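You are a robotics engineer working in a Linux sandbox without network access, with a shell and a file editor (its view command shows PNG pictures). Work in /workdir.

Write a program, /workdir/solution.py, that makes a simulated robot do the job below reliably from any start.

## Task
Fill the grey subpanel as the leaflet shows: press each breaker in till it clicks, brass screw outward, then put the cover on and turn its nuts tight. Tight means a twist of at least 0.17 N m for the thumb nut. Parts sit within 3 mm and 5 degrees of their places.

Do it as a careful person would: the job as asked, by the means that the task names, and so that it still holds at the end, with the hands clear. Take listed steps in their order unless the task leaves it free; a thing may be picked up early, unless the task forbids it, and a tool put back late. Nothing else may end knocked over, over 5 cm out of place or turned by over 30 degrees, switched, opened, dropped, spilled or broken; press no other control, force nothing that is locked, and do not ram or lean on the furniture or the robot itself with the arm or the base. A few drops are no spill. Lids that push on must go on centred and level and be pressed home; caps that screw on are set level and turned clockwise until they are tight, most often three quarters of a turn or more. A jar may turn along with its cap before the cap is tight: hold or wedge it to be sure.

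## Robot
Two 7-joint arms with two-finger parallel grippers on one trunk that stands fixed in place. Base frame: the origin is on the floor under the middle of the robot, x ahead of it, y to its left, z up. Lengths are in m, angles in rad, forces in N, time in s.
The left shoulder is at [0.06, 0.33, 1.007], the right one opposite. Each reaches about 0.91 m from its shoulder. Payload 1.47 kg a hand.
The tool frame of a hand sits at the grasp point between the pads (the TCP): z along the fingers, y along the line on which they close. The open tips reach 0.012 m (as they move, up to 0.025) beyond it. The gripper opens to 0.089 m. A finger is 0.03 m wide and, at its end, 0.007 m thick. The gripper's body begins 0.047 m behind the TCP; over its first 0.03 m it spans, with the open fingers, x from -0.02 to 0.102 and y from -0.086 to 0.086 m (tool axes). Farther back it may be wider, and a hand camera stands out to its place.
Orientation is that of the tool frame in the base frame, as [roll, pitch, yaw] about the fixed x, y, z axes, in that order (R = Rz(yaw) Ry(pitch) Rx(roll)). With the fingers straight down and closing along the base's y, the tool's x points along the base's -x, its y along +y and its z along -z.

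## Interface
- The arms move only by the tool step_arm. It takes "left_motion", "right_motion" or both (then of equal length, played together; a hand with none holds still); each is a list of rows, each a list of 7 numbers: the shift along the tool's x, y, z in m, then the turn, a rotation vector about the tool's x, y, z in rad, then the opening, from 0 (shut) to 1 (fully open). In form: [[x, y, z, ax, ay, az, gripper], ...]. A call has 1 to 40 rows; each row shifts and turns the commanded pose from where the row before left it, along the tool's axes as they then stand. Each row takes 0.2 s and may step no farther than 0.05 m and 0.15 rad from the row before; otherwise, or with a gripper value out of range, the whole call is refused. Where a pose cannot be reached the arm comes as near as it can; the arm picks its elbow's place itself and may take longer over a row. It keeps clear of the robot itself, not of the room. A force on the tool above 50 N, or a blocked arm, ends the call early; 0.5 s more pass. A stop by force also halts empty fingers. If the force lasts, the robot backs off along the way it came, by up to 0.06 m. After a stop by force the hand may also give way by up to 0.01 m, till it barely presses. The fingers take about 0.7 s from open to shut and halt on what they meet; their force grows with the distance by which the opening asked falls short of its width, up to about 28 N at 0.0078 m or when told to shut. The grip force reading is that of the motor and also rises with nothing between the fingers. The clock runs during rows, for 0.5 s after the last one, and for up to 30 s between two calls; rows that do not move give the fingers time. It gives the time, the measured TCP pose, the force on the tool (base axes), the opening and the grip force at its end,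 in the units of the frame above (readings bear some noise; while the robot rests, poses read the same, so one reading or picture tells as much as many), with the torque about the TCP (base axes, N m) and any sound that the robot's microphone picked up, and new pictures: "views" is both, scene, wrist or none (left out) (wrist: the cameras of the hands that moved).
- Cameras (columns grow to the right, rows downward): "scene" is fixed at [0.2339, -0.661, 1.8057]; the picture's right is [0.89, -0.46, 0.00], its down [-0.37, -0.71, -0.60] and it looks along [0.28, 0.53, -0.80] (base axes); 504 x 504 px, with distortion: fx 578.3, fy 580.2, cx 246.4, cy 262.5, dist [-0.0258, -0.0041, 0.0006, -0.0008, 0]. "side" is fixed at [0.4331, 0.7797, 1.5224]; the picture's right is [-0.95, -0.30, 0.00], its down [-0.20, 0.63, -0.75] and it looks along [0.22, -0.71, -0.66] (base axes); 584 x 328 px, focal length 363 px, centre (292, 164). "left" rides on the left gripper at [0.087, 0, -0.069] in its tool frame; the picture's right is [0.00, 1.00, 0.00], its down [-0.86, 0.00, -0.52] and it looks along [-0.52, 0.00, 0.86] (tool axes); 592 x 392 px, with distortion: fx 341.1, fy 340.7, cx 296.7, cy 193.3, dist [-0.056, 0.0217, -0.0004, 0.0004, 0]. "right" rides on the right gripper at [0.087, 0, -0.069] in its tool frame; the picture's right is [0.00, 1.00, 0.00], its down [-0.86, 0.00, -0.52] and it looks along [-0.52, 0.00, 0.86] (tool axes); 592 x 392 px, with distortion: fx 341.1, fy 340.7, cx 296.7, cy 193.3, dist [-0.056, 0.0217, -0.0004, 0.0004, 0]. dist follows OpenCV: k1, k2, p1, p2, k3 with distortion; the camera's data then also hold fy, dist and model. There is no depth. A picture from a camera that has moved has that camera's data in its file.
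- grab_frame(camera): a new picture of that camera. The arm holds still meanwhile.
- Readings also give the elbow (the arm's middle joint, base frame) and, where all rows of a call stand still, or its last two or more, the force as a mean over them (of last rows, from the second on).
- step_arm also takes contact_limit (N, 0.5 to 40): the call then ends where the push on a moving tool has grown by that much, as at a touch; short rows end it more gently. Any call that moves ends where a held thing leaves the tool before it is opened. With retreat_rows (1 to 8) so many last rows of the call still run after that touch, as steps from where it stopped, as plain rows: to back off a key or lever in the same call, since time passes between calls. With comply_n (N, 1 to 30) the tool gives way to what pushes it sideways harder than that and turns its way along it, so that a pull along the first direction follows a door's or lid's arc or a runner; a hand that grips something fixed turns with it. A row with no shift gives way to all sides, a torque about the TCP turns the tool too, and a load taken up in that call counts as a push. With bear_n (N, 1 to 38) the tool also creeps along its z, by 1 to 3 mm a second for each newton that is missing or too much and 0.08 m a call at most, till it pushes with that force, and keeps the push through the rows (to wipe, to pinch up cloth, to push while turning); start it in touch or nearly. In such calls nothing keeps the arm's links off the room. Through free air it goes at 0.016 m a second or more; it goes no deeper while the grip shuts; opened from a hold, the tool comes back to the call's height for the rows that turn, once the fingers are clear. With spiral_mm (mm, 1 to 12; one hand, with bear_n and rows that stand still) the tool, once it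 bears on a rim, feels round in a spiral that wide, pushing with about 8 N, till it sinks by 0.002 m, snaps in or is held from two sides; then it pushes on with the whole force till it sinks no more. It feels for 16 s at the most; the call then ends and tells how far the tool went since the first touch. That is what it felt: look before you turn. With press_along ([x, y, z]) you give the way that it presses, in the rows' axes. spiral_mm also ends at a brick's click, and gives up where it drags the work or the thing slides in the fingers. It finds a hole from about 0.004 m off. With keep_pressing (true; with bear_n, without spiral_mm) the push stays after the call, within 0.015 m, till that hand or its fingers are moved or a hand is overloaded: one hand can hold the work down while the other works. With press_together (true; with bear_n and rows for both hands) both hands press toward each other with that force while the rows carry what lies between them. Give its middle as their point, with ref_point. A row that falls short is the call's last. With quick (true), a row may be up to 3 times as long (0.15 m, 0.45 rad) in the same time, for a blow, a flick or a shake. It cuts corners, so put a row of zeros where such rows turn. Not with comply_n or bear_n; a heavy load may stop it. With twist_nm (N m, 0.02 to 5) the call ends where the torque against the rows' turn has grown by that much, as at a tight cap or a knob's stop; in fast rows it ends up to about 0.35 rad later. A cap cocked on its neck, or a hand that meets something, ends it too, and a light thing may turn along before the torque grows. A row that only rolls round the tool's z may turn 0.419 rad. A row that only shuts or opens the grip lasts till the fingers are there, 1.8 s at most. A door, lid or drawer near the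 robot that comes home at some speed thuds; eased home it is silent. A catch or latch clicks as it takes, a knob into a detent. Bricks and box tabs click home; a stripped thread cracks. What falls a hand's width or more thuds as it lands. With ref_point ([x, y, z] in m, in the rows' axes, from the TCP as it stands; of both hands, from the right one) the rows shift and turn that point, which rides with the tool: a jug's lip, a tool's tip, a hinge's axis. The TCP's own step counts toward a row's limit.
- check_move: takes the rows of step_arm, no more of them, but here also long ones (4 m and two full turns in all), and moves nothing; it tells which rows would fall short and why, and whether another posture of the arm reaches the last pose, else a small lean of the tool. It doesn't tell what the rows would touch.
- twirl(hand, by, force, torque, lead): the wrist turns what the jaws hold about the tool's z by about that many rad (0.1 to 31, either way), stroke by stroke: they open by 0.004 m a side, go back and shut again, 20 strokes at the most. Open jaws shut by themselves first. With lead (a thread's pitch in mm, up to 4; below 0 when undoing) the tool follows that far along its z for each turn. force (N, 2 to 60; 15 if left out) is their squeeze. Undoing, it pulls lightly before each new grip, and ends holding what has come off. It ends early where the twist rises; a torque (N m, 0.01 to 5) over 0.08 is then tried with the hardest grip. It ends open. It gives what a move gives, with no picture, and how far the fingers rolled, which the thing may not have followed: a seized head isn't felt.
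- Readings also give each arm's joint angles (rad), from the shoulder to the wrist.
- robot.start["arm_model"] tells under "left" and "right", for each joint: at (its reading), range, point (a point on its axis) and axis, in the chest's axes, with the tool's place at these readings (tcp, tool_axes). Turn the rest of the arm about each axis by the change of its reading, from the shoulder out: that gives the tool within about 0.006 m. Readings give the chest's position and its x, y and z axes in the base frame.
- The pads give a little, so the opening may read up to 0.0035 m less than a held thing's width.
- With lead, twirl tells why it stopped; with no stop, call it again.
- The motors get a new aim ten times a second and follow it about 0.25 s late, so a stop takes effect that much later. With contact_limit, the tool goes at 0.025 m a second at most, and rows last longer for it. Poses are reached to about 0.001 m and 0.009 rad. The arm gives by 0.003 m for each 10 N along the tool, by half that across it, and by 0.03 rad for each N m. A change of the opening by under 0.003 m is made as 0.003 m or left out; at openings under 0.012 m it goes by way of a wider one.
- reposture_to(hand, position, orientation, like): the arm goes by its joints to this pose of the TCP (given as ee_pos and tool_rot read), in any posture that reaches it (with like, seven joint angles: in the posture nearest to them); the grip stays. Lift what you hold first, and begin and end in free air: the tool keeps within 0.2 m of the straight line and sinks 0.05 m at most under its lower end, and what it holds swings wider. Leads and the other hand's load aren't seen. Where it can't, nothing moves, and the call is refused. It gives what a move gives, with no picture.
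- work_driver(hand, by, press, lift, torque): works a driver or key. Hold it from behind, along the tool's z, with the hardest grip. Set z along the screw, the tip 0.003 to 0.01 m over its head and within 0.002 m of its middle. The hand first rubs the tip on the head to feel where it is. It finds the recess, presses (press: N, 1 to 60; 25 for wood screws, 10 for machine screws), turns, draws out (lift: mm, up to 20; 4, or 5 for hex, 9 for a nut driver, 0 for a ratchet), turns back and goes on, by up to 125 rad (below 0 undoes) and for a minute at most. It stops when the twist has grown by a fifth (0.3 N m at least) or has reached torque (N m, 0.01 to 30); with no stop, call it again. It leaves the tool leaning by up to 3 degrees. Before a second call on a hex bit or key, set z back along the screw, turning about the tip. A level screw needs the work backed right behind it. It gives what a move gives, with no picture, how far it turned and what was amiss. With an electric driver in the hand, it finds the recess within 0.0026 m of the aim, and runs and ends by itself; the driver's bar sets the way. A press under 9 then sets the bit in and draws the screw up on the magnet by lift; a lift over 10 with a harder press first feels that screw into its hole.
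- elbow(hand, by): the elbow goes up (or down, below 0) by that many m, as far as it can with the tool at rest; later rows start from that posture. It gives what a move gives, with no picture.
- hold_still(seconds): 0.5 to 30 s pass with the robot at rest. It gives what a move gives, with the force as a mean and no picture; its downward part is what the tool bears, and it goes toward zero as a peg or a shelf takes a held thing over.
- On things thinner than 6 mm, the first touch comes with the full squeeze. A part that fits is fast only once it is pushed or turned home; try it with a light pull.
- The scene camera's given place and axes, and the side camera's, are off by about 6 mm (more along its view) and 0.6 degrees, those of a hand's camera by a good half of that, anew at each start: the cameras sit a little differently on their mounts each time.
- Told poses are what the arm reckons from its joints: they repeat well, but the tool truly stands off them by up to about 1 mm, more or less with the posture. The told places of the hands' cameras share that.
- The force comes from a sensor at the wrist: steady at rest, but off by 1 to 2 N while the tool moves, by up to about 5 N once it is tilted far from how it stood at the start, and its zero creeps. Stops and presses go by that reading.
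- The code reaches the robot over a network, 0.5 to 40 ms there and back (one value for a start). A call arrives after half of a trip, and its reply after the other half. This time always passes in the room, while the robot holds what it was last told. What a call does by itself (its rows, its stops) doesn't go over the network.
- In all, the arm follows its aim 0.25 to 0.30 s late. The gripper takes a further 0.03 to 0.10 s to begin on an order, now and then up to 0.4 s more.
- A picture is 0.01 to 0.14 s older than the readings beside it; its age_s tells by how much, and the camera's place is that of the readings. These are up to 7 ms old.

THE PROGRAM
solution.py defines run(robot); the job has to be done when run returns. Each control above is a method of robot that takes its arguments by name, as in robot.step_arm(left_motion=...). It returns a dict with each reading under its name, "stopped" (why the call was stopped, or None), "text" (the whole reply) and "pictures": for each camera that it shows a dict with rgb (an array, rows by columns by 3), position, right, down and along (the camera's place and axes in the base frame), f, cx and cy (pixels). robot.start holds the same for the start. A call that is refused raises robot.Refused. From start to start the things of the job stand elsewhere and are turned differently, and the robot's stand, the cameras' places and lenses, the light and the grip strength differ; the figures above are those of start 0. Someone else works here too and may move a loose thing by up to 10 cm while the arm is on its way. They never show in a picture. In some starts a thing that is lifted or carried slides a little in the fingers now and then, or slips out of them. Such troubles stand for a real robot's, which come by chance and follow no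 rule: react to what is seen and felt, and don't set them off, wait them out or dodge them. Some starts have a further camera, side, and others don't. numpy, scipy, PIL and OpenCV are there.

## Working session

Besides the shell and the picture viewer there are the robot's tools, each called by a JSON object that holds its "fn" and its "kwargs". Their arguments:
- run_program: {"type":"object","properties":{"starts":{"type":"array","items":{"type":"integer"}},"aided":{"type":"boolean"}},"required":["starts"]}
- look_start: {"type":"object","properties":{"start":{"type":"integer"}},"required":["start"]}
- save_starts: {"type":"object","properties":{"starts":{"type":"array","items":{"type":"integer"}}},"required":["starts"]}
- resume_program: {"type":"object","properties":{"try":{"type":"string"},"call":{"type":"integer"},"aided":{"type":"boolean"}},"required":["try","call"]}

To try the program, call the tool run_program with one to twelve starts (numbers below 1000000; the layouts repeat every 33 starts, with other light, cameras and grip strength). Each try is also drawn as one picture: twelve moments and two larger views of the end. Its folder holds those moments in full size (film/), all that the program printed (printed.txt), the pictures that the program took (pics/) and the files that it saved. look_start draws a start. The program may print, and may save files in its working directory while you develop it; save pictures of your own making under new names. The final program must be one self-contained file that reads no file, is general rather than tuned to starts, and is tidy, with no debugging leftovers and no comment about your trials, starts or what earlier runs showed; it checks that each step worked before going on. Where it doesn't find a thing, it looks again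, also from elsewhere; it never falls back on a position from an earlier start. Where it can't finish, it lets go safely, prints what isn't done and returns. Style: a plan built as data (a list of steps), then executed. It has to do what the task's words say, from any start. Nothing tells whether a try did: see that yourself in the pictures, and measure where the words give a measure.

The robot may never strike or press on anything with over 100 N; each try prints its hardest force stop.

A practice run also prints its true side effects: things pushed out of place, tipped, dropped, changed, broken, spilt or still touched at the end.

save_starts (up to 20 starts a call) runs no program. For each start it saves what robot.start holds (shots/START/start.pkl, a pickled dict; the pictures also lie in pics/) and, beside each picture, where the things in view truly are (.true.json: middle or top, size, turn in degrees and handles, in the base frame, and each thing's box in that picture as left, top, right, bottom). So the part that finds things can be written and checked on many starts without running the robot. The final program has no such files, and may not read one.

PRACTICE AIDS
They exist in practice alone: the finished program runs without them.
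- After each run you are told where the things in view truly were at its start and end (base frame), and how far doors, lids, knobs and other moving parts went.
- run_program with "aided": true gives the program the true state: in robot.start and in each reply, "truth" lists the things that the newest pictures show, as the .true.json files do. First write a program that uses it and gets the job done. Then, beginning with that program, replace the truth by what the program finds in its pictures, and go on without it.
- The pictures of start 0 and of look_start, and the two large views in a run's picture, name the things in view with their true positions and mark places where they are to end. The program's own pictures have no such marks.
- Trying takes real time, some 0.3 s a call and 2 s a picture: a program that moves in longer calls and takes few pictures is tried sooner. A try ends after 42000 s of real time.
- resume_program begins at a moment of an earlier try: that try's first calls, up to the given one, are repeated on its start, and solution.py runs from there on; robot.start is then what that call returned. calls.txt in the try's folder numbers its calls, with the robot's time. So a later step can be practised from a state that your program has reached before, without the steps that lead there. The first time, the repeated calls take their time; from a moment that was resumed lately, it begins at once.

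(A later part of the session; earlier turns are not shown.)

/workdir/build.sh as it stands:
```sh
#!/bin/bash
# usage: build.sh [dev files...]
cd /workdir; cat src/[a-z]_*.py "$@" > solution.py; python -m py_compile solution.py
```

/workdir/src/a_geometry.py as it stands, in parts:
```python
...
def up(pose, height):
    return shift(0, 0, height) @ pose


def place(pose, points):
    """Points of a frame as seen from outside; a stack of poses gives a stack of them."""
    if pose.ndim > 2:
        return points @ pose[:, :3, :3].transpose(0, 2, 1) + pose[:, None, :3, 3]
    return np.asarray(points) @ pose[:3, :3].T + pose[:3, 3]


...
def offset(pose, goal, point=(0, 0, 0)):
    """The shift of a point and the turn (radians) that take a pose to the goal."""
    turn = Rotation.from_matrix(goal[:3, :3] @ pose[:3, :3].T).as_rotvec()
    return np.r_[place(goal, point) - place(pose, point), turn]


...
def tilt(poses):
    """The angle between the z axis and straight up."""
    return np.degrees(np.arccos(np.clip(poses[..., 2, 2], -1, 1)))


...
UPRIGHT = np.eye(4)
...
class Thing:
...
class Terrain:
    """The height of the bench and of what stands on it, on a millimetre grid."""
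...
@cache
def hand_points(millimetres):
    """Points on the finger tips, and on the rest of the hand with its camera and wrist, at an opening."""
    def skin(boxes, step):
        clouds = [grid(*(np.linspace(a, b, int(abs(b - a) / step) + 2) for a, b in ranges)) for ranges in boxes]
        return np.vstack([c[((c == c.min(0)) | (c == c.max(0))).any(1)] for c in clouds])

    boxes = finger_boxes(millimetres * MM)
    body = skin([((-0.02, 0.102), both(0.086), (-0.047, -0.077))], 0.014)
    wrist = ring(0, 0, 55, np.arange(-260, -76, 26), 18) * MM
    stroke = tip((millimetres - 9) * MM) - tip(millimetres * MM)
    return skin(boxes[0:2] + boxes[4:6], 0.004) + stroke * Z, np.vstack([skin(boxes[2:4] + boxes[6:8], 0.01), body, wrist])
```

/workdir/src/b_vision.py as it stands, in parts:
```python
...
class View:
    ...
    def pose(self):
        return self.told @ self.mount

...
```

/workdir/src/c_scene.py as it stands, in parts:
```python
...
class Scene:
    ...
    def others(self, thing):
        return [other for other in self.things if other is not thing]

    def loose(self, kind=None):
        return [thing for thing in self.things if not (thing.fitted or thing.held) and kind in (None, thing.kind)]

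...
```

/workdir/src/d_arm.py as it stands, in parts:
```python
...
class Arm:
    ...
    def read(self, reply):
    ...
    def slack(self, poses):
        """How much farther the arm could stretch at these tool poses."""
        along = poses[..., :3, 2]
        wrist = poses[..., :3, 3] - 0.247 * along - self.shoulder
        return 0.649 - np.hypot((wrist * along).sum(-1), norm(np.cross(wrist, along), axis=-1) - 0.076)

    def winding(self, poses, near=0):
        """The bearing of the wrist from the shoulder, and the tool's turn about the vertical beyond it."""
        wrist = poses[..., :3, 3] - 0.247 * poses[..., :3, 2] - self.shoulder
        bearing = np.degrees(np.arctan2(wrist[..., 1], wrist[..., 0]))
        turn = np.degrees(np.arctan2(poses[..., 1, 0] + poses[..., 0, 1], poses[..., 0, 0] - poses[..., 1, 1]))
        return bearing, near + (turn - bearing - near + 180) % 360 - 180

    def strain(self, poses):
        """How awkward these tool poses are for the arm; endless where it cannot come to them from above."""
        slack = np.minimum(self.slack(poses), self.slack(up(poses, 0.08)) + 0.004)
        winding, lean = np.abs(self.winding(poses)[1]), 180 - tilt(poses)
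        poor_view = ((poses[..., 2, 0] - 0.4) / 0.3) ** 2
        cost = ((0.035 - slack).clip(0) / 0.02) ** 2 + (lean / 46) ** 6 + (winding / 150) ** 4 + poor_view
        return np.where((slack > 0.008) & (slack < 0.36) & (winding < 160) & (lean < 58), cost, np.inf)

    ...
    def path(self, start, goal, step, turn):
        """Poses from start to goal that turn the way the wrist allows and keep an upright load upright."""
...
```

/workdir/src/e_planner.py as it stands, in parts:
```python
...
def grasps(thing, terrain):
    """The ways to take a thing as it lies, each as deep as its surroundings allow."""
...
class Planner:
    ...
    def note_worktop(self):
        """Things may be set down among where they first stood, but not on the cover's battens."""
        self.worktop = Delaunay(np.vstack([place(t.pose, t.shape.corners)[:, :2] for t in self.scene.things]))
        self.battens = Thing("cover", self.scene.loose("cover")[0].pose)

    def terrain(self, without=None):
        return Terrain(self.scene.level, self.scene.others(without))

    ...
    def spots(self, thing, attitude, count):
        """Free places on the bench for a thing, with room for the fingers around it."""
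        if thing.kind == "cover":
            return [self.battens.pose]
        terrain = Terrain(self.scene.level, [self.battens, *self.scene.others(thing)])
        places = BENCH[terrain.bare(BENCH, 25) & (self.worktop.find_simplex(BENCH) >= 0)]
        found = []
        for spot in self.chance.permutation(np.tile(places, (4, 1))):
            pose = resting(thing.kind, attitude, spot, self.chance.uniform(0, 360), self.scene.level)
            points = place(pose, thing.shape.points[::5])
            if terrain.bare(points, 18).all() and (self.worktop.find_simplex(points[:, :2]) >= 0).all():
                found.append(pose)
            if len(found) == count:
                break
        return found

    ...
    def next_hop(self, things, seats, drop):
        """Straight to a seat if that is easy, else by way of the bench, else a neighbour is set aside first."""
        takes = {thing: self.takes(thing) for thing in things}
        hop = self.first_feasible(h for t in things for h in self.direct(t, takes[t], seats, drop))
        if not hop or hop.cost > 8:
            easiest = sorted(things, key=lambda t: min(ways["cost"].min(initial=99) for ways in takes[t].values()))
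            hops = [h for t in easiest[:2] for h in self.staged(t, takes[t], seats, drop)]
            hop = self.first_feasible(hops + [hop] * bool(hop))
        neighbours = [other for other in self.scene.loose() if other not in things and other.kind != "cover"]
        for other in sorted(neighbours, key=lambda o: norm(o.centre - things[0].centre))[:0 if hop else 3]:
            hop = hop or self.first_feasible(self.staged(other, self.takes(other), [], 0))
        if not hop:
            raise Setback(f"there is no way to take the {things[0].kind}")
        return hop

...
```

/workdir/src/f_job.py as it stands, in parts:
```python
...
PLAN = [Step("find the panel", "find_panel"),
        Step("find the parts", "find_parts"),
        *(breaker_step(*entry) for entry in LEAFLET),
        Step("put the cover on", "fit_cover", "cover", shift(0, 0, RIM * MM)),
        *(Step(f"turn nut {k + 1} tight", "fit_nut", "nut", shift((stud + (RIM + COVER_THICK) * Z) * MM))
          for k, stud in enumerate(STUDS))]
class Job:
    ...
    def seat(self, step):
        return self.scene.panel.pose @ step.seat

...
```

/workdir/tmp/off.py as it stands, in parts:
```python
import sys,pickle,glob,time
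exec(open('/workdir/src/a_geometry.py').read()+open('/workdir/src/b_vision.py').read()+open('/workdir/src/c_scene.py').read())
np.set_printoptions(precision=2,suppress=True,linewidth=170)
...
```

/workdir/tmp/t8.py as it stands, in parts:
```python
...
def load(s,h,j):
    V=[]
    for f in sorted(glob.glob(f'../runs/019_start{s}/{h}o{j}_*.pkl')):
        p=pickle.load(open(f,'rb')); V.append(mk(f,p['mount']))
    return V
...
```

```bash
cd /workdir; ls shots | head -50 | tr '\n' ' '; ./build.sh; cat > tmp/p2.py <<'EOF'
import sys,pickle,time
sys.path.insert(0,'/workdir'); from solution import *
np.set_printoptions(precision=3,suppress=True,linewidth=170)
class R:
    start=pickle.load(open('/workdir/shots/0/start.pkl','rb')); Refused=RuntimeError
    def check_move(s,**k): return {}
for s in range(200,210):
    J=Job(R()); S=J.scene; S.things=[Thing(*t) for t in pickle.load(open(f'/workdir/tmp/things{s}.pkl','rb'))]; S.panel=S.things[0]; S.panel.fitted=True; J.planner.note_worktop()
    for st in PLAN[2:15]:
        t=S.loose(st.kind)[0]; t.pose=up(J.seat(st),-0.0011); t.fitted=True
    c=S.loose('cover')[0]; st=PLAN[15]
    ways=grasps(c,J.planner.terrain()); a=J.arms[0]
    T=c.pose@ways['hold']; G=J.seat(st)@ways['hold']
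    print(s,'cover',offset(UPRIGHT,c.pose)*[1,1,1,57,57,57],'panel',offset(UPRIGHT,S.panel.pose)*[1,1,1,57,57,57],len(ways))
    if s in (205,200):
        for w,t,g in zip(ways,T,G):
            if w['opening']>0.03: print('  lean %.0f z %.1f c %.1f wind %.0f>%.0f slack %.0f,%.0f>%.0f,%.0f strain %.1f>%.1f'%(180-tilt(t),place(w['hold'],[-.015,0,.025])[2]*1e3,w['cost'],a.winding(t)[1],a.winding(g)[1],a.slack(t)*1e3,a.slack(up(t,.08))*1e3,a.slack(g)*1e3,a.slack(up(g,.08))*1e3,a.strain(t),a.strain(g)), 'R slack %.0f>%.0f'%(J.arms[1].slack(t)*1e3,J.arms[1].slack(g)*1e3))
EOF
python tmp/p2.py
```

```text
0 1 10 11 12 13 14 15 16 17 18 19 2 20 21 22 23 24 25 26 27 28 29 3 30 31 32 4 5 6 7 8 9 200 cover [ 0.77   0.301  0.752  0.01  -0.036  0.018] panel [ 0.715 -0.021  0.739 -0.068 -0.021 -0.125] 86
  lean 45 z 39.8 c 2.0 wind 78>104 slack -3,-4>48,42 strain inf>14.8 R slack -368>-104
  lean 40 z 28.1 c 0.3 wind 79>105 slack 1,-1>43,37 strain inf>12.8 R slack -353>-93
  lean 35 z 22.8 c 0.3 wind 80>107 slack 5,2>38,31 strain inf>11.0 R slack -337>-81
  lean 30 z 21.1 c 0.2 wind 82>108 slack 8,3>32,23 strain inf>9.5 R slack -321>-70
  lean 25 z 19.5 c 0.3 wind 83>110 slack 11,5>25,14 strain 9.3>8.5 R slack -305>-59
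  lean 20 z 17.9 c 0.3 wind 85>112 slack 13,6>17,5 strain 7.8>8.1 R slack -289>-47
  lean 15 z 16.3 c 0.3 wind 87>113 slack 14,6>8,-4 strain 6.4>inf R slack -273>-36
  lean 10 z 14.8 c 0.3 wind 89>115 slack 15,7>-1,-15 strain 5.3>inf R slack -257>-25
  lean 5 z 13.4 c 0.3 wind 90>116 slack 15,6>-12,-25 strain 4.3>inf R slack -241>-14
  lean 0 z 12.0 c 0.2 wind 92>118 slack 14,6>-22,-36 strain 3.5>inf R slack -225>-4
  lean 5 z 10.7 c 0.3 wind 94>120 slack 13,4>-33,-47 strain 3.0>inf R slack -210>6
  lean 10 z 9.6 c 0.3 wind 96>121 slack 11,3>-45,-59 strain inf>inf R slack -196>15
  lean 15 z 8.5 c 0.3 wind 98>122 slack 9,1>-57,-70 strain inf>inf R slack -182>23
  lean 20 z 7.6 c 0.3 wind 99>124 slack 6,-2>-69,-82 strain inf>inf R slack -170>31
  lean 25 z 6.8 c 0.3 wind 101>125 slack 2,-4>-81,-93 strain inf>inf R slack -158>38
  lean 30 z 6.1 c 0.2 wind 103>126 slack -2,-7>-93,-104 strain inf>inf R slack -147>44
  lean 35 z 5.6 c 0.3 wind 104>127 slack -7,-11>-105,-115 strain inf>inf R slack -138>50
  lean 40 z 5.2 c 0.3 wind 105>128 slack -12,-15>-117,-125 strain inf>inf R slack -130>54
  lean 45 z 4.9 c 0.3 wind 107>129 slack -18,-19>-129,-135 strain inf>inf R slack -123>58
  lean 50 z 4.9 c 0.3 wind 108>130 slack -24,-23>-140,-145 strain inf>inf R slack -117>60
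  lean 55 z 4.9 c 0.3 wind 109>131 slack -31,-28>-151,-154 strain inf>inf R slack -113>62
  lean 45 z 39.8 c 2.0 wind -73>-51 slack -18,-20>-129,-137 strain inf>inf R slack -122>58
  lean 40 z 28.1 c 0.3 wind -75>-52 slack -12,-15>-117,-126 strain inf>inf R slack -130>54
  lean 35 z 22.8 c 0.3 wind -76>-53 slack -7,-11>-105,-115 strain inf>inf R slack -138>50
  lean 30 z 21.1 c 0.3 wind -77>-54 slack -2,-7>-93,-104 strain inf>inf R slack -147>44
  lean 25 z 19.5 c 0.3 wind -79>-55 slack 2,-4>-81,-93 strain inf>inf R slack -158>38
  lean 20 z 17.9 c 0.3 wind -81>-56 slack 6,-2>-69,-82 strain inf>inf R slack -170>31
  lean 15 z 16.3 c 0.3 wind -82>-58 slack 9,1>-57,-70 strain inf>inf R slack -182>23
  lean 10 z 14.8 c 0.3 wind -84>-59 slack 11,3>-45,-59 strain inf>inf R slack -196>15
  lean 5 z 13.4 c 0.3 wind -86>-60 slack 13,4>-33,-47 strain 4.5>inf R slack -210>6
  lean 0 z 12.0 c 0.3 wind -88>-62 slack 14,6>-22,-36 strain 3.5>inf R slack -225>-4
  lean 5 z 10.7 c 0.3 wind -90>-64 slack 15,6>-12,-25 strain 2.7>inf R slack -241>-14
  lean 10 z 9.6 c 0.3 wind -91>-65 slack 15,7>-1,-15 strain 2.2>inf R slack -257>-25
  lean 15 z 8.5 c 0.3 wind -93>-67 slack 14,6>8,-4 strain 1.9>inf R slack -273>-36
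  lean 20 z 7.6 c 0.3 wind -95>-68 slack 13,6>17,5 strain 1.8>1.7 R slack -289>-47
  lean 25 z 6.8 c 0.3 wind -97>-70 slack 11,5>25,14 strain 1.9>0.8 R slack -305>-59
  lean 30 z 6.1 c 0.3 wind -98>-72 slack 8,3>32,23 strain inf>0.4 R slack -321>-70
  lean 35 z 5.6 c 0.3 wind -100>-73 slack 5,2>38,31 strain inf>0.6 R slack -337>-81
  lean 40 z 5.2 c 0.3 wind -101>-75 slack 1,-1>43,38 strain inf>1.2 R slack -353>-92
  lean 45 z 4.9 c 0.3 wind -102>-76 slack -3,-3>48,44 strain inf>2.0 R slack -368>-103
  lean 50 z 4.9 c 0.3 wind -104>-77 slack -8,-6>51,49 strain inf>3.2 R slack -382>-114
  lean 55 z 4.9 c 0.3 wind -105>-78 slack -13,-10>53,53 strain inf>5.0 R slack -396>-125
  lean 60 z 5.0 c 0.4 wind -105>-79 slack -19,-13>54,56 strain inf>inf R slack -409>-135
201 cover [ 0.771  0.302  0.753 -0.04   0.004  0.009] panel [ 0.714 -0.021  0.741 -0.043  0.054 -0.06 ] 86
202 cover [ 0.77   0.302  0.754  0.092 -0.014  0.018] panel [ 0.715 -0.02   0.738  0.209  0.063 -0.148] 86
203 cover [ 0.77   0.3    0.754  0.131  0.176 -0.038] panel [ 0.716 -0.02   0.739  0.035  0.014 -0.042] 86
204 cover [ 0.77   0.301  0.752 -0.318  0.079 -0.089] panel [ 0.716 -0.02   0.741 -0.029  0.068 -0.174] 86
205 cover [ 0.77   0.302  0.753  0.02   0.06  -0.009] panel [ 0.715 -0.02   0.741 -0.11   0.281 -0.047] 86
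  lean 45 z 39.8 c 2.0 wind 78>104 slack -3,-5>46,40 strain inf>14.8 R slack -368>-106
  lean 40 z 28.1 c 0.3 wind 79>106 slack 0,-2>42,35 strain inf>12.8 R slack -353>-95
  lean 35 z 22.8 c 0.3 wind 80>107 slack 4,1>37,29 strain inf>11.0 R slack -338>-83
  lean 30 z 21.1 c 0.3 wind 82>109 slack 7,3>30,21 strain inf>9.6 R slack -322>-72
  lean 25 z 19.5 c 0.3 wind 83>110 slack 10,4>23,12 strain inf>8.7 R slack -306>-61
  lean 20 z 17.9 c 0.3 wind 85>112 slack 12,5>15,3 strain 7.9>inf R slack -290>-50
  lean 15 z 16.3 c 0.3 wind 87>113 slack 13,6>6,-7 strain 6.5>inf R slack -273>-39
  lean 10 z 14.8 c 0.3 wind 89>115 slack 14,6>-3,-17 strain 5.4>inf R slack -257>-28
  lean 5 z 13.4 c 0.3 wind 90>116 slack 14,5>-13,-27 strain 4.4>inf R slack -242>-17
  lean 0 z 12.0 c 0.3 wind 92>118 slack 14,5>-24,-38 strain 3.6>inf R slack -226>-7
  lean 5 z 10.7 c 0.3 wind 94>119 slack 12,4>-35,-50 strain inf>inf R slack -211>3
  lean 10 z 9.6 c 0.3 wind 96>121 slack 10,2>-47,-61 strain inf>inf R slack -197>12
  lean 15 z 8.5 c 0.3 wind 98>122 slack 8,0>-59,-72 strain inf>inf R slack -183>21
  lean 20 z 7.6 c 0.3 wind 99>124 slack 5,-2>-71,-84 strain inf>inf R slack -171>29
  lean 25 z 6.8 c 0.3 wind 101>125 slack 1,-5>-83,-95 strain inf>inf R slack -159>36
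  lean 30 z 6.1 c 0.3 wind 103>126 slack -3,-8>-95,-106 strain inf>inf R slack -148>42
  lean 35 z 5.6 c 0.3 wind 104>127 slack -8,-12>-107,-117 strain inf>inf R slack -139>47
  lean 40 z 5.2 c 0.3 wind 105>128 slack -13,-15>-118,-127 strain inf>inf R slack -130>52
  lean 45 z 4.9 c 0.3 wind 107>129 slack -19,-19>-130,-137 strain inf>inf R slack -123>56
  lean 50 z 4.9 c 0.3 wind 108>130 slack -25,-23>-141,-147 strain inf>inf R slack -118>58
  lean 55 z 4.9 c 0.3 wind 109>130 slack -31,-28>-152,-156 strain inf>inf R slack -113>60
  lean 45 z 39.8 c 2.0 wind -73>-51 slack -18,-20>-131,-139 strain inf>inf R slack -122>55
  lean 40 z 28.1 c 0.3 wind -75>-52 slack -13,-16>-119,-128 strain inf>inf R slack -130>52
  lean 35 z 22.8 c 0.3 wind -76>-53 slack -8,-12>-107,-117 strain inf>inf R slack -139>47
  lean 30 z 21.1 c 0.2 wind -77>-54 slack -3,-8>-95,-106 strain inf>inf R slack -148>42
  lean 25 z 19.5 c 0.3 wind -79>-55 slack 1,-5>-83,-95 strain inf>inf R slack -159>36
  lean 20 z 17.9 c 0.3 wind -81>-56 slack 5,-2>-71,-84 strain inf>inf R slack -171>29
  lean 15 z 16.3 c 0.3 wind -82>-58 slack 8,0>-59,-72 strain inf>inf R slack -183>21
  lean 10 z 14.8 c 0.3 wind -84>-59 slack 10,2>-47,-61 strain inf>inf R slack -197>12
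  lean 5 z 13.4 c 0.2 wind -86>-61 slack 12,4>-35,-50 strain inf>inf R slack -211>3
  lean 0 z 12.0 c 0.2 wind -88>-62 slack 14,5>-24,-38 strain 3.6>inf R slack -226>-7
  lean 5 z 10.7 c 0.2 wind -90>-64 slack 14,5>-13,-27 strain 2.8>inf R slack -242>-17
  lean 10 z 9.6 c 0.3 wind -91>-65 slack 14,6>-3,-17 strain 2.3>inf R slack -257>-28
  lean 15 z 8.5 c 0.3 wind -93>-67 slack 13,6>6,-7 strain 2.0>inf R slack -273>-39
  lean 20 z 7.6 c 0.3 wind -95>-68 slack 12,5>15,3 strain 1.9>inf R slack -290>-50
  lean 25 z 6.8 c 0.3 wind -97>-70 slack 10,4>23,12 strain inf>0.9 R slack -306>-61
  lean 30 z 6.1 c 0.2 wind -98>-71 slack 7,3>30,21 strain inf>0.5 R slack -322>-72
  lean 35 z 5.6 c 0.3 wind -100>-73 slack 4,1>37,29 strain inf>0.6 R slack -338>-83
  lean 40 z 5.2 c 0.3 wind -101>-74 slack 0,-2>42,36 strain inf>1.2 R slack -353>-94
  lean 45 z 4.9 c 0.3 wind -102>-76 slack -4,-4>46,42 strain inf>2.0 R slack -369>-105
  lean 50 z 4.9 c 0.3 wind -104>-77 slack -9,-7>50,47 strain inf>3.2 R slack -383>-116
  lean 55 z 4.9 c 0.3 wind -105>-78 slack -14,-11>52,52 strain inf>5.0 R slack -397>-126
  lean 60 z 5.0 c 0.4 wind -105>-79 slack -20,-14>53,55 strain inf>inf R slack -410>-136
206 cover [ 0.77   0.302  0.753 -0.073  0.038 -0.064] panel [ 0.715 -0.021  0.74  -0.123  0.098 -0.068] 86
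207 cover [0.77  0.303 0.753 0.073 0.138 0.165] panel [ 0.716 -0.021  0.741 -0.095  0.032 -0.118] 86
208 cover [ 0.77   0.302  0.754 -0.078  0.026 -0.04 ] panel [ 0.715 -0.02   0.74   0.024  0.171 -0.163] 86
209 cover [0.769 0.303 0.752 0.119 0.034 0.02 ] panel [ 0.714 -0.022  0.741  0.004 -0.015 -0.269] 86
```

```bash
cd /workdir; python - <<'EOF'
import re
p='src/d_arm.py'; s=open(p).read()
s=s.replace("(slack > 0.008) & (slack < 0.36)","(slack > 0.004) & (slack < 0.36)")
s=s.replace("cost = ((0.035 - slack).clip(0) / 0.02) ** 2 + (lean","cost = ((0.035 - slack).clip(0) / 0.02) ** 3 + (lean")
open(p,'w').write(s)
p='src/e_planner.py'; s=open(p).read()
s=s.replace('''        if thing.kind == "cover":
            return [self.battens.pose]
        terrain = Terrain(self.scene.level, [self.battens, *self.scene.others(thing)])''','''        terrain = Terrain(self.scene.level, [self.battens, *self.scene.others(thing)])''')
s=s.replace('''        found = []
        for spot in self.chance''','''        found = [self.battens.pose] * (thing.kind == "cover" and norm(thing.centre - self.battens.centre) > 0.005)
        for spot in self.chance''')
s=s.replace("if not hop or hop.cost > 8:","if not hop or hop.cost > 5:")
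open(p,'w').write(s)
p='src/a_geometry.py'; s=open(p).read()
s=s.replace("\n\n\n\n@cache\ndef hand_points","\n\n@cache\ndef hand_points")
open(p,'w').write(s)
EOF
./build.sh; (python tmp/p1.py 205 > tmp/o1.txt &  python tmp/p1.py 200 201 > tmp/o2.txt; wait); cat tmp/o1.txt tmp/o2.txt
```

```text
205 24 hops
main l F c1.3 w50/59 lean25 wind-4>28 slack282>142 0s press l x-2 lean24 wind4
double l stage[0.58 0.2 ] c4.7 w50/59 lean25 wind0>-76 slack292>223 3s
double r F c1.3 w50/59 lean25 wind63>-30 slack35>43 1s press r x-6 lean30 wind-31
double l stage[0.58 0.22] c4.8 w50/59 lean25 wind-10>-85 slack301>218 1s
double r F c1.3 w50/59 lean25 wind55>-22 slack33>87 0s press r x-6 lean30 wind-22
red r stage[0.57 0.13] c4.7 w25/34 lean25 wind8>53 slack173>104 3s
red l F c1.6 w25/34 lean25 wind-82>26 slack204>67 1s press l x-6 lean30 wind27
red r stage[ 0.68 -0.38] c4.6 w25/34 lean25 wind24>-89 slack116>110 3s
red r F c1.8 w25/34 lean20 wind109>-24 slack75>55 1s press r x-6 lean30 wind-26
red r F c1.6 w25/30 lean25 wind-18>-33 slack265>118 1s press r x-2 lean24 wind3
red r F c2.5 w25/34 lean35 wind-21>-36 slack294>128 0s press r x-2 lean24 wind1
blue r stage[ 0.58 -0.2 ] c4.4 w25/34 lean25 wind-12>86 slack154>211 4s
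blue l F c1.5 w25/34 lean25 wind-52>24 slack53>77 1s press l x-6 lean30 wind25
blue r F c0.6 w25/34 lean25 wind8>-26 slack275>155 1s press r x-2 lean24 wind-2
blue r F c2.5 w25/34 lean35 wind-14>-32 slack150>156 1s press r x-2 lean24 wind5
blue r F c2.5 w25/34 lean35 wind15>-25 slack238>191 0s press r x-2 lean24 wind0
white r stage[ 0.58 -0.25] c4.6 w25/34 lean25 wind0>102 slack275>189 3s
white l F c1.5 w25/34 lean25 wind-37>32 slack35>31 1s press l x-6 lean30 wind33
white r F c2.5 w25/34 lean35 wind10>-30 slack156>168 0s press r x-2 lean24 wind-4
cover l F c3.8 w12/32 lean25 wind-97>-70 slack10>23 0s
nut r F c0.6 w22/36 lean25 wind18>-5 slack268>234 2s strokes r lean10 120..-80
nut l F c0.6 w22/36 lean25 wind13>9 slack256>219 2s strokes l lean10 76..-124
nut r F c0.6 w22/36 lean25 wind-13>1 slack261>52 1s strokes r lean37 73..-42
nut l F c0.6 w22/36 lean25 wind17>2 slack241>41 1s strokes l lean37 34..-71
200 22 hops
double l stage[0.58 0.17] c4.6 w50/59 lean25 wind28>-73 slack275>225 2s
red r stage[ 0.56 -0.17] c4.3 w25/34 lean25 wind-2>80 slack276>232 4s
red r stage[ 0.66 -0.21] c4.7 w25/34 lean25 wind4>102 slack68>100 3s
blue r stage[ 0.55 -0.2 ] c4.4 w25/34 lean25 wind-9>68 slack174>266 3s
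201 23 hops
double l stage[0.59 0.18] c4.9 w50/59 lean25 wind0>-75 slack296>215 2s
red r stage[ 0.7  -0.33] c4.6 w25/34 lean25 wind6>98 slack185>77 3s
red r stage[ 0.64 -0.24] c4.6 w25/34 lean25 wind-21>-108 slack258>116 3s
blue r stage[ 0.55 -0.2 ] c4.3 w25/34 lean25 wind-7>73 slack318>265 3s
white r stage[ 0.57 -0.24] c4.4 w25/34 lean25 wind7>91 slack325>216 3s
```

```bash
cd /workdir; ./build.sh dev/log.py
```

```text
(no output)
```

{"fn": "run_program", "kwargs": {"starts": [200,201,202,203], "aided": true}}

```text
start 200: the program ran to its end; ended at 611 s after 361 calls; force stops 0; side effects: none; picture: runs/020_start200/film.png
truly, at the start (base frame, m): main breaker middle [0.595, 0.274, 0.776], turned -102.0 degrees; red breaker middle [0.818, -0.293, 0.775], turned -84.0 degrees; red breaker middle [0.804, -0.44, 0.775], turned -87.0 degrees; blue breaker middle [0.746, -0.205, 0.775], turned -78.0 degrees; white breaker middle [0.694, -0.413, 0.775], turned -67.0 degrees; blue breaker middle [0.713, -0.303, 0.775], turned -95.0 degrees; blue breaker middle [0.563, -0.308, 0.775], turned -111.0 degrees; blue breaker middle [0.592, -0.428, 0.775], turned -92.0 degrees; red breaker middle [0.597, -0.203, 0.775], turned -78.0 degrees; double breaker middle [0.578, 0.166, 0.776], turned -85.0 degrees; white breaker middle [0.572, -0.374, 0.775], turned -87.0 degrees; red breaker middle [0.595, -0.255, 0.775], turned -90.0 degrees; double breaker middle [0.594, 0.369, 0.776], turned -113.0 degrees; panel cover middle [0.77, 0.302, 0.767], turned -90.0 degrees; thumb nut middle [0.566, 0.09, 0.747], turned -100.0 degrees; thumb nut middle [0.532, -0.011, 0.747], turned -90.0 degrees
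truly, at the end (base frame, m): main breaker middle [0.755, -0.097, 0.786], turned 90.0 degrees; red breaker middle [0.818, -0.293, 0.775], turned -84.0 degrees; red breaker middle [0.804, -0.44, 0.775], turned -87.0 degrees; blue breaker middle [0.746, -0.205, 0.775], turned -78.0 degrees; white breaker middle [0.694, -0.413, 0.775], turned -67.0 degrees; blue breaker middle [0.713, -0.303, 0.775], turned -95.0 degrees; blue breaker middle [0.563, -0.308, 0.775], turned -111.0 degrees; blue breaker middle [0.592, -0.428, 0.775], turned -92.0 degrees; red breaker middle [0.597, -0.203, 0.775], turned -78.0 degrees; double breaker middle [0.556, 0.158, 0.776], turned -73.0 degrees; white breaker middle [0.572, -0.374, 0.775], turned -87.0 degrees; red breaker middle [0.595, -0.255, 0.775], turned -90.0 degrees; double breaker middle [0.594, 0.369, 0.776], turned -113.0 degrees; panel cover middle [0.77, 0.302, 0.767], turned -90.0 degrees; thumb nut middle [0.566, 0.09, 0.747], turned -100.0 degrees; thumb nut middle [0.532, -0.011, 0.747], turned -90.0 degrees
undone 18

start 201: the program ran to its end; ended at 948 s after 560 calls; force stops 0; side effects: none; picture: runs/020_start201/film.png
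truly, at the start (base frame, m): main breaker middle [0.586, 0.297, 0.776], turned -93.0 degrees; red breaker middle [0.702, -0.308, 0.775], turned -83.0 degrees; red breaker middle [0.829, -0.363, 0.775], turned -114.0 degrees; blue breaker middle [0.737, -0.194, 0.775], turned -102.0 degrees; white breaker middle [0.733, -0.407, 0.775], turned -59.0 degrees; blue breaker middle [0.714, -0.252, 0.775], turned -75.0 degrees; blue breaker middle [0.569, -0.305, 0.775], turned -93.0 degrees; blue breaker middle [0.619, -0.415, 0.775], turned -97.0 degrees; red breaker middle [0.564, -0.187, 0.775], turned -96.0 degrees; double breaker middle [0.582, 0.196, 0.776], turned -81.0 degrees; white breaker middle [0.562, -0.353, 0.775], turned -88.0 degrees; red breaker middle [0.619, -0.245, 0.775], turned -99.0 degrees; double breaker middle [0.586, 0.396, 0.776], turned -83.0 degrees; panel cover middle [0.77, 0.302, 0.767], turned -90.0 degrees; thumb nut middle [0.561, 0.071, 0.747], turned -114.0 degrees; thumb nut middle [0.549, 0.008, 0.747], turned -107.0 degrees
truly, at the end (base frame, m): 
undone 16

start 202: the program ran to its end; ended at 1963 s after 1401 calls; force stops 0; side effects: subpanel nut on the floor; picture: runs/020_start202/film.png
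truly, at the start (base frame, m): main breaker middle [0.606, 0.3, 0.776], turned -92.0 degrees; red breaker middle [0.734, -0.304, 0.775], turned -87.0 degrees; red breaker middle [0.711, -0.419, 0.775], turned -106.0 degrees; blue breaker middle [0.812, -0.229, 0.775], turned -70.0 degrees; white breaker middle [0.723, -0.352, 0.775], turned -84.0 degrees; blue breaker middle [0.708, -0.224, 0.775], turned -89.0 degrees; blue breaker middle [0.611, -0.32, 0.775], turned -82.0 degrees; blue breaker middle [0.601, -0.41, 0.775], turned -91.0 degrees; red breaker middle [0.6, -0.207, 0.775], turned -78.0 degrees; double breaker middle [0.58, 0.194, 0.776], turned -99.0 degrees; white breaker middle [0.595, -0.365, 0.775], turned -90.0 degrees; red breaker middle [0.564, -0.259, 0.775], turned -92.0 degrees; double breaker middle [0.568, 0.379, 0.776], turned -103.0 degrees; panel cover middle [0.77, 0.302, 0.767], turned -90.0 degrees; thumb nut middle [0.559, 0.074, 0.747], turned -123.0 degrees; thumb nut middle [0.554, 0.003, 0.747], turned -74.0 degrees
truly, at the end (base frame, m): 
undone 1

start 203: the program ran to its end; ended at 2489 s after 1688 calls; force stops 0; side effects: none; picture: runs/020_start203/film.png
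truly, at the start (base frame, m): main breaker middle [0.574, 0.269, 0.776], turned -91.0 degrees; red breaker middle [0.762, -0.315, 0.775], turned -106.0 degrees; red breaker middle [0.745, -0.419, 0.775], turned -72.0 degrees; blue breaker middle [0.806, -0.184, 0.775], turned -68.0 degrees; white breaker middle [0.705, -0.365, 0.775], turned -90.0 degrees; blue breaker middle [0.693, -0.213, 0.775], turned -82.0 degrees; blue breaker middle [0.587, -0.302, 0.775], turned -89.0 degrees; blue breaker middle [0.554, -0.43, 0.775], turned -90.0 degrees; red breaker middle [0.564, -0.203, 0.775], turned -95.0 degrees; double breaker middle [0.565, 0.195, 0.776], turned -89.0 degrees; white breaker middle [0.588, -0.365, 0.775], turned -68.0 degrees; red breaker middle [0.595, -0.255, 0.775], turned -90.0 degrees; double breaker middle [0.602, 0.344, 0.776], turned -77.0 degrees; panel cover middle [0.77, 0.302, 0.767], turned -90.0 degrees; thumb nut middle [0.549, 0.06, 0.747], turned -68.0 degrees; thumb nut middle [0.543, 0.007, 0.747], turned -78.0 degrees
truly, at the end (base frame, m): main breaker middle [0.676, 0.056, 0.786], turned -90.0 degrees; red breaker middle [0.754, -0.058, 0.786], turned 90.0 degrees; red breaker middle [0.675, -0.008, 0.786], turned -90.0 degrees; blue breaker middle [0.675, -0.109, 0.786], turned -90.0 degrees; white breaker middle [0.675, -0.058, 0.786], turned -90.0 degrees; blue breaker middle [0.755, 0.069, 0.786], turned 90.0 degrees; blue breaker middle [0.675, -0.084, 0.786], turned -90.0 degrees; blue breaker middle [0.675, -0.033, 0.786], turned -90.0 degrees; red breaker middle [0.676, 0.018, 0.786], turned -90.0 degrees; double breaker middle [0.755, 0.005, 0.786], turned 90.0 degrees; white breaker middle [0.754, -0.033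, 0.786], turned 89.0 degrees; red breaker middle [0.755, 0.043, 0.786], turned 90.0 degrees; double breaker middle [0.754, -0.097, 0.786], turned 90.0 degrees; panel cover middle [0.716, -0.019, 0.816], turned -90.0 degrees; thumb nut middle [0.806, -0.141, 0.831], turned 89.0 degrees; thumb nut middle [0.62, 0.1, 0.813], turned -66.0 degrees
undone 2
```

```bash
cd /workdir; cut -c1-220 runs/020_start200/log.txt | head -120
```

```text
    0 c0 STEP find the panel real 0
   35 c18  calib [ 714.2  -20.6  740.    -0.3    0.  -180. ] [ 1.3  2.1  2.5  0.1 -0.3  0.2] 0.89
   68 c37  calib [715.  -20.7 738.7   0.1   0.2 179.8] [-3.4 -1.3 -0.8 -0.   0.3  0.1] 0.89
   68 c37 STEP find the parts real 100
   68 c37 STEP press the main breaker into slot 1 of the near row real 163
   68 c38    check left hand would fall short: row 6, 7, 8, 9, 10, 11 (row 6: the arm would meet the other arm; short by 0.015 m and 0.122 rad; no clear posture reaches the last pose from h
   68 c39    check left hand would fall short: row 6, 7, 8, 9, 10, 11 (row 6: the arm would meet the other arm; short by 0.016 m and 0.122 rad; no clear posture reaches the last pose from h
   68 c40    check left hand would fall short: row 6, 7, 8, 9, 10, 11 (row 6: the arm would meet the other arm; short by 0.015 m and 0.122 rad; no clear posture reaches the last pose from h
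   68 c41  HOP main [594.5 273.4 775.8] tilt 0 left stage [576. 260.] tilt 0 c4.9 w50/59 lean 25>25 wind -7>-111 slack 288>173
  106 c44   v19 follow flat main ok [ 0.1  0.1 -0.4 -0.  -0.   0.1] e0.89 c0.90 s0.38  truth[0.3 0.5 0.6] tilt 0
  109 c45   touch free [ 0.3  0.2 -0.6] F [-0.2  0.1 -0.2] 
  116 c49   v20 follow hand main ok [-0.4 -0.2  0.3  0.4 -0.1  0. ] e0.91 c0.66 s0.29  truth[0.4 0.3 0.1] tilt 0
  121 c50   touch HIT [0.6 0.7 3.8] F [-0.2 -0.2 -2.1] seat[-178.3  357.4  -12.5    0.1   -0.4   72.7]
  121 c50   let go seat [-178.3  357.4  -12.5    0.1   -0.4   72.7] F [-0.2 -0.2 -2.1]
  124 c53   v21 follow flat main ok [ 0.7  0.6  0.7  0.  -0.   0.2] e0.82 c0.80 s0.38  truth[0.3 0.4 0.6] tilt 0
  124 c54    check right hand would fall short: row 5 (row 5: the arm would meet the other arm; short by 0.015 m and 0.0 rad; another posture of the arm reaches the last pose)
  124 c55    check right hand would fall short: row 5 (row 5: the arm would meet the other arm; short by 0.013 m and 0.0 rad; another posture of the arm reaches the last pose)
  124 c56    check right hand would fall short: row 5 (row 5: the arm would meet the other arm; short by 0.018 m and 0.0 rad; another posture of the arm reaches the last pose)
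  124 c57  HOP main [576.7 260.6 775.4] tilt 0 left final c2.5 w50/59 lean 35>35 wind 97>38 slack 207>27
  130 c59   v22 follow flat main ok [0.1 0.6 0.1 0.  0.  0.1] e0.93 c0.83 s0.31  truth[ 0.2 -0.3  0.5] tilt 0
  136 c62   touch free [ 0.7  0.3 -0.7] F [ 0.1  0.3 -0.7] 
  140 c65    !  stopped in row 8 (left hand): the held thing left the tool; the commanded pose is now the measured one
press the main breaker into slot 1 of the near row: the main slipped from the fingers
  140 c65  RECOVER 1 v22
  145 c67   v23 follow hand main FAILED [0. 0. 0. 0. 0. 0.] e0.11 c0.07 s0.19  truth[  35.7  -82.4 -101.5] tilt 69
  145 c67   v23 follow flat double ok [-21.4  -7.1   0.1  -0.1   0.1  12.1] e0.88 c0.79 s0.49  truth[0.3 0.  0.3] tilt 0
  150 c68   touch free [-0.4  0.6  0.6] F [-0.4 -0.1  0. ] seat[-155.6  375.2  -15.7    0.2   -0.1   -5.3]
  150 c68   let go seat [-155.6  375.2  -15.7    0.2   -0.1   -5.3] F [-0.4 -0.1  0. ]
  153 c71   v24 follow flat main FAILED [0. 0. 0. 0. 0. 0.] e0.05 c0.03 s0.16  truth[ 36.  -83.   -1.7] tilt 69
  153 c71   forget main [600.  278.  774.7] truth[ 36.  -83.   -1.7] tilt 69
press the main breaker into slot 1 of the near row: the main did not stay where it was put
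  153 c71  RECOVER 2 v24
  202 c94  recovered; missing {'main': 1}
press the main breaker into slot 1 of the near row: no main is to be seen
  202 c94  RECOVER 3 v35
  242 c100   v38 follow flat double ok [ 0.5  0.3 -1.2 -0.1  0.1 -0.3] e0.89 c0.83 s1.29  truth[-0.2 -0.3  1.5] tilt 0
  242 c100   v38 follow flat double ok [ 1.2  0.5 -2.   0.1 -0.  -0.1] e0.88 c0.86 s1.33  truth[-0.2  0.5  2. ] tilt 0
  242 c100   v38 follow flat cover ok [ 1.2 -0.1 -1.6 -0.1 -0.1  0.1] e0.82 c0.77 s0.94  truth[-0.6  0.9  2.2] tilt 0
  242 c100   v38 follow flat nut ok [  0.3   1.1  -0.2   0.    0.  -34. ] e0.95 c0.81 s0.71  truth[ 0.4 -0.7 -0.1] tilt 0
  242 c100   v38 follow flat nut ok [ 0.5  1.3  0.   0.  -0.   6.1] e0.94 c0.75 s0.29  truth[10.6 51.1 -0.6] tilt 0
  242 c100   found main [636.  195.2 773.1] tilt 69 trust 0.87 truth[-0.  -0.2 -0.1] tilt 69
  290 c117   v46 follow flat double ok [-1.8  0.1  0.6 -0.   0.1  0.1] e0.93 c0.74 s1.08  truth[1.6 0.5 1.4] tilt 0
  290 c117   v46 follow flat red ok [ 0.8 -0.6  0.7 -0.1 -0.  -0.4] e0.87 c0.88 s1.11  truth[-0.6  0.8  0. ] tilt 0
  290 c117   v46 follow flat cover ok [-1.4  0.3  1.   0.  -0.   0.1] e0.93 c0.88 s2.02  truth[0.8 0.6 1.2] tilt 0
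  290 c117   v46 follow flat nut ok [ -0.5  -0.9   0.6   0.   -0.  -14.9] e0.88 c0.92 s1.17  truth[ 0.9  0.2 -0.8] tilt 0
  290 c117   v46 follow flat nut ok [-0.5 -1.2  0.   0.  -0.   2.1] e0.93 c0.84 s0.99  truth[11.1 52.2 -0.6] tilt 0
  290 c117  recovered; missing {}
  290 c118  HOP main [636.  195.2 773.1] tilt 69 left stage [582. 254.] tilt 0 c18.0 w76/86 lean 19>50 wind 11>-7 slack 44>353
  300 c120   v47 follow flat main ok [-0.  -0.4 -0.1  0.1  0.   0.5] e0.85 c0.95 s0.42  truth[-0.   0.2 -0.1] tilt 69
  300 c120   v47 follow flat double ok [-0.5 -0.4  0.9  0.   0.   0.2] e0.90 c0.87 s0.25  truth[0.3 0.1 0.6] tilt 0
  304 c122   touch free [-0.1  0.3  0.1] F [-0.2  0.  -0.2] 
  312 c126   v48 follow hand main ok [-0.4 -0.1  0.3  0.1  0.3  0.1] e0.92 c0.81 s0.27  truth[ 0.4  0.6 -0.2] tilt 1
  318 c128   touch HIT [ 2.  -0.4  7.4] F [-0.1  0.4 -0.2] seat[-171.   350.1   -8.9   -0.1   -0.3   77.5]
  318 c128   let go seat [-171.   350.1   -8.9   -0.1   -0.3   77.5] F [-0.1  0.4 -0.2]
  320 c131   v49 follow flat main ok [ 1.8 -0.1  0.9  0.  -0.  -0.1] e0.91 c0.87 s0.31  truth[0.2 0.1 0.3] tilt 0
  320 c132  HOP main [583.8 253.9 775.7] tilt 0 right final c1.8 w50/59 lean 25>25 wind 34>-22 slack 33>93
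  331 c135   v50 follow flat main ok [ 0.4 -0.2 -1.2 -0.2  0.1 -0.1] e0.93 c0.90 s0.43  truth[-0.2  0.3  1.5] tilt 0
  331 c135   v50 follow flat double ok [ 1.3 -0.1 -0.2  0.  -0.  -0.1] e0.93 c0.92 s0.27  truth[0.3 0.6 1.6] tilt 0
  336 c138   touch free [ 0.   0.5 -0.6] F [ 0.2 -0.8  1.1] 
  343 c142   v51 follow hand main ok [ 0.2  0.3 -0.3 -0.  -0.   0.2] e0.91 c0.92 s0.37  truth[-0.4 -0.1  0.4] tilt 0
  343 c142   v51 panel [ 0.2 -0.2  0.1 -0.1  0.   0. ] e0.92
  345 c143   touch free [ 0.2 -0.  -0.5] F [ 1.4 -0.3 -1.5] seat[ 0.3 -0.2 53.5 -0.  -0.2  0.3]
  345 c144   v52 follow hand main ok [-0.5  0.4  0.  -0.  -0.   0. ] e0.88 c0.89 s0.37  truth[-0.2 -0.3  0.9] tilt 0
  345 c144   v52 panel [-0.   0.1  0.2 -0.1  0.   0. ] e0.84
  348 c145   touch free [-0.4  0.9 -0.4] F [ 1.4 -0.3 -1.4] seat[-0.2  1.  13.7  0.  -0.3  0.4]
  348 c146   v53 follow hand main ok [ 0.2 -0.4 -0.1  0.   0.  -0. ] e0.89 c0.94 s0.37  truth[-0.1  0.2  0.7] tilt 0
  348 c146   v53 panel [ 0.  -0.1  0.1  0.   0.1  0. ] e0.85
  355 c154   touch HIT [-0.2  0.1  5.1] F [ 1.6 -0.6 -1.3] seat[-0.2 -0.1 -0.9 -0.1 -0.  -0.3]
  355 c154   let go seat [-0.2 -0.1 -0.9 -0.1 -0.  -0.3] F [ 1.6 -0.6 -1.3]
  358 c157   v54 panel [ 0.  -0.2  0.  -0.   0.1  0. ] e0.83
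  358 c157   v54 follow free main ok [ 0.2  0.4 -1.1  0.3 -0.1  0.1] e0.87 c0.83 s0.43 seat[ 0.1  0.6 -1.   0.2 -0.1 -0.2] truth[-0.2  0.6  1.6] tilt 0
  360 c159   v55 panel [ 0.1  0.  -0.  -0.1 -0.  -0. ] e0.86
  362 c161   touch HIT [0.4 0.2 6.3] F [ 2.4 -0.9  1.9] 
  369 c169    !  stopped in row 1 (right hand): the arm was blocked; the commanded pose is now the measured one
  370 c170   forget main [754.2 -97.  785.5] truth[0.8 1.  0.5] tilt 0
press the main breaker into slot 1 of the near row: the breaker did not click
  370 c170  RECOVER 4 v55
  379 c177   v58 follow flat nut ok [  2.5  -0.9   0.   -0.   -0.  -40.4] e0.96 c0.88 s0.29  truth[-1.6  1.1 -0.8] tilt 0
  379 c177   v58 follow flat nut ok [  2.2  -0.4   0.1   0.   -0.  -52.6] e0.95 c0.84 s0.60  truth[ 8.9 52.6 -0.6] tilt 0
  379 c177   v58 follow flat nut ok [ 2.1 -0.3  0.   0.   0.  30.3] e1.00 c0.87 s0.27  truth[-2.1  0.7 -0.3] tilt 0
  379 c177   found main [755.1 -96.7 784.5] tilt 1 trust 0.77 truth[-0.1  0.7  1.5] tilt 0
  379 c177  recovered; missing {}
  386 c179   v59 panel [ 0.1  0.1  0.2 -0.   0.   0. ] e0.87
  388 c181   touch HIT [0.1 0.7 6.4] F [ 1.7 -0.7  1.2] 
  395 c189    !  stopped in row 1 (right hand): the arm was blocked; the commanded pose is now the measured one
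  396 c190   forget main [754.1 -96.8 785.5] truth[0.9 0.8 0.5] tilt 0
press the main breaker into slot 1 of the near row: the breaker did not click
  396 c190  RECOVER 5 v59
  405 c197   found main [755.3 -95.8 783. ] tilt 3 trust 0.76 truth[-0.3 -0.2  3. ] tilt 0
  405 c197  recovered; missing {}
  405 c198  HOP main [755.3 -95.8 783. ] tilt 3 right final c1.5 w50/59 lean 25>25 wind -21>-22 slack 88>83
  412 c200   v63 follow flat main ok [-0.4  0.8  0.9 -0.   0.1 -0.7] e0.86 c0.89 s0.40  truth[ 0.1 -1.1  2.1] tilt 0
  416 c202   touch free [-0.3 -0.8 -0.3] F [ 1.3 -0.4  0.6] 
  420 c206   v64 follow hand main ok [-0.3  0.9  0.  -0.3  0.1 -0.2] e0.83 c0.86 s0.33  truth[ 0.6 -1.2  1.6] tilt 3
  420 c206   v64 panel [-0.2  0.3 -0.2 -0.1  0.   0.1] e0.93
  426 c211   touch free [-0.1  0.1 -0.5] F [ 1.3 -0.2 -1.5] seat[-0.1 -0.1 53.5 -0.  -0.1 -0.1]
  426 c212   v65 follow hand main ok [ 0.  -0.3  0.7 -0.3  0.  -0.2] e0.86 c0.86 s0.33  truth[-0.  -1.3  1.4] tilt 3
  426 c212   v65 panel [-0.   0.2  0.2 -0.   0.   0.1] e0.85
  430 c215   touch free [-0.3  0.4  0.3] F [ 1.9 -0.4 -1.6] seat[-0.1  0.3 14.3 -0.  -0.2  0.2]
  430 c216   v66 follow hand main ok [ 0.2 -0.1 -0.7 -0.2  0.   0. ] e0.86 c0.90 s0.33  truth[-0.2 -0.6  1.7] tilt 3
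  430 c216   v66 panel [ 0.2  0.2 -0.1  0.   0.   0. ] e0.85
  435 c220   touch HIT [0.3 0.5 9.9] F [ 1.3  0.9 -1.2] seat[ 0.6  0.7  3.9  0.2 -0.3  0.3]
  436 c222   v67 follow hand main ok [ 0.2 -0.  -0.  -0.1  0.4  0. ] e0.86 c0.93 s0.33  truth[-0.6  0.1  1.2] tilt 1
  436 c222   v67 panel [-0.   0.5 -0.   0.   0.1  0. ] e0.88
  442 c230   touch HIT [ 0.4  0.5 13.7] F [ 3.6 -0.3 -0.8] seat[ 0.6  0.8  7.7  0.2 -0.1 -0.3]
  443 c232   v68 follow hand main ok [ 0.2 -0.3  0.8 -0.1  0.6  0.1] e0.88 c0.95 s0.33  truth[-0.6  0.3  1.2] tilt 1
  443 c232   v68 panel [0.3 0.1 0.  0.  0.  0. ] e0.85
  451 c240   touch HIT [0.5 0.3 5.3] F [2.7 0.6 0. ] seat[ 0.5  0.1 -0.6  0.3 -0.   0.2]
  451 c240   let go seat [ 0.5  0.1 -0.6  0.3 -0.   0.2] F [2.7 0.6 0. ]
  453 c243   v69 panel [ 0.1  0.   0.  -0.   0.   0. ] e0.85
  453 c243   v69 follow free main ok [-0.4  0.1 -0.9  0.1 -0.3 -0. ] e0.90 c0.83 s0.42 seat[ 0.5  0.3 -1.   0.4 -0.3  0.2] truth[-0.6 -0.2  1.4] tilt 0
  455 c245   v70 panel [-0.1  0.3 -0.2 -0.1 -0.   0. ] e0.86
  459 c248   touch HIT [0.6 0.1 6.6] F [ 2.1 -0.2  1.6] 
  465 c256    !  stopped in row 1 (right hand): the arm was blocked; the commanded pose is now the measured one
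  466 c257   forget main [754.3 -96.8 785.5] truth[0.7 0.8 0.5] tilt 0
press the main breaker into slot 1 of the near row: the breaker did not click
  466 c257  RECOVER 6 v70
  475 c264   found main [755.1 -96.3 783.2] tilt 3 trust 0.78 truth[-0.1  0.3  2.8] tilt 0
  501 c281   v81 follow flat nut ok [ -2.6   0.7   0.2   0.   -0.  -10.9] e0.88 c0.90 s1.16  truth[ 1.   0.4 -0.9] tilt 0
  501 c281   v81 follow flat nut ok [ -1.5   0.5  -0.   -0.    0.  -48.8] e0.89 c0.77 s1.10  truth[10.4 52.1 -0.6] tilt 0
```

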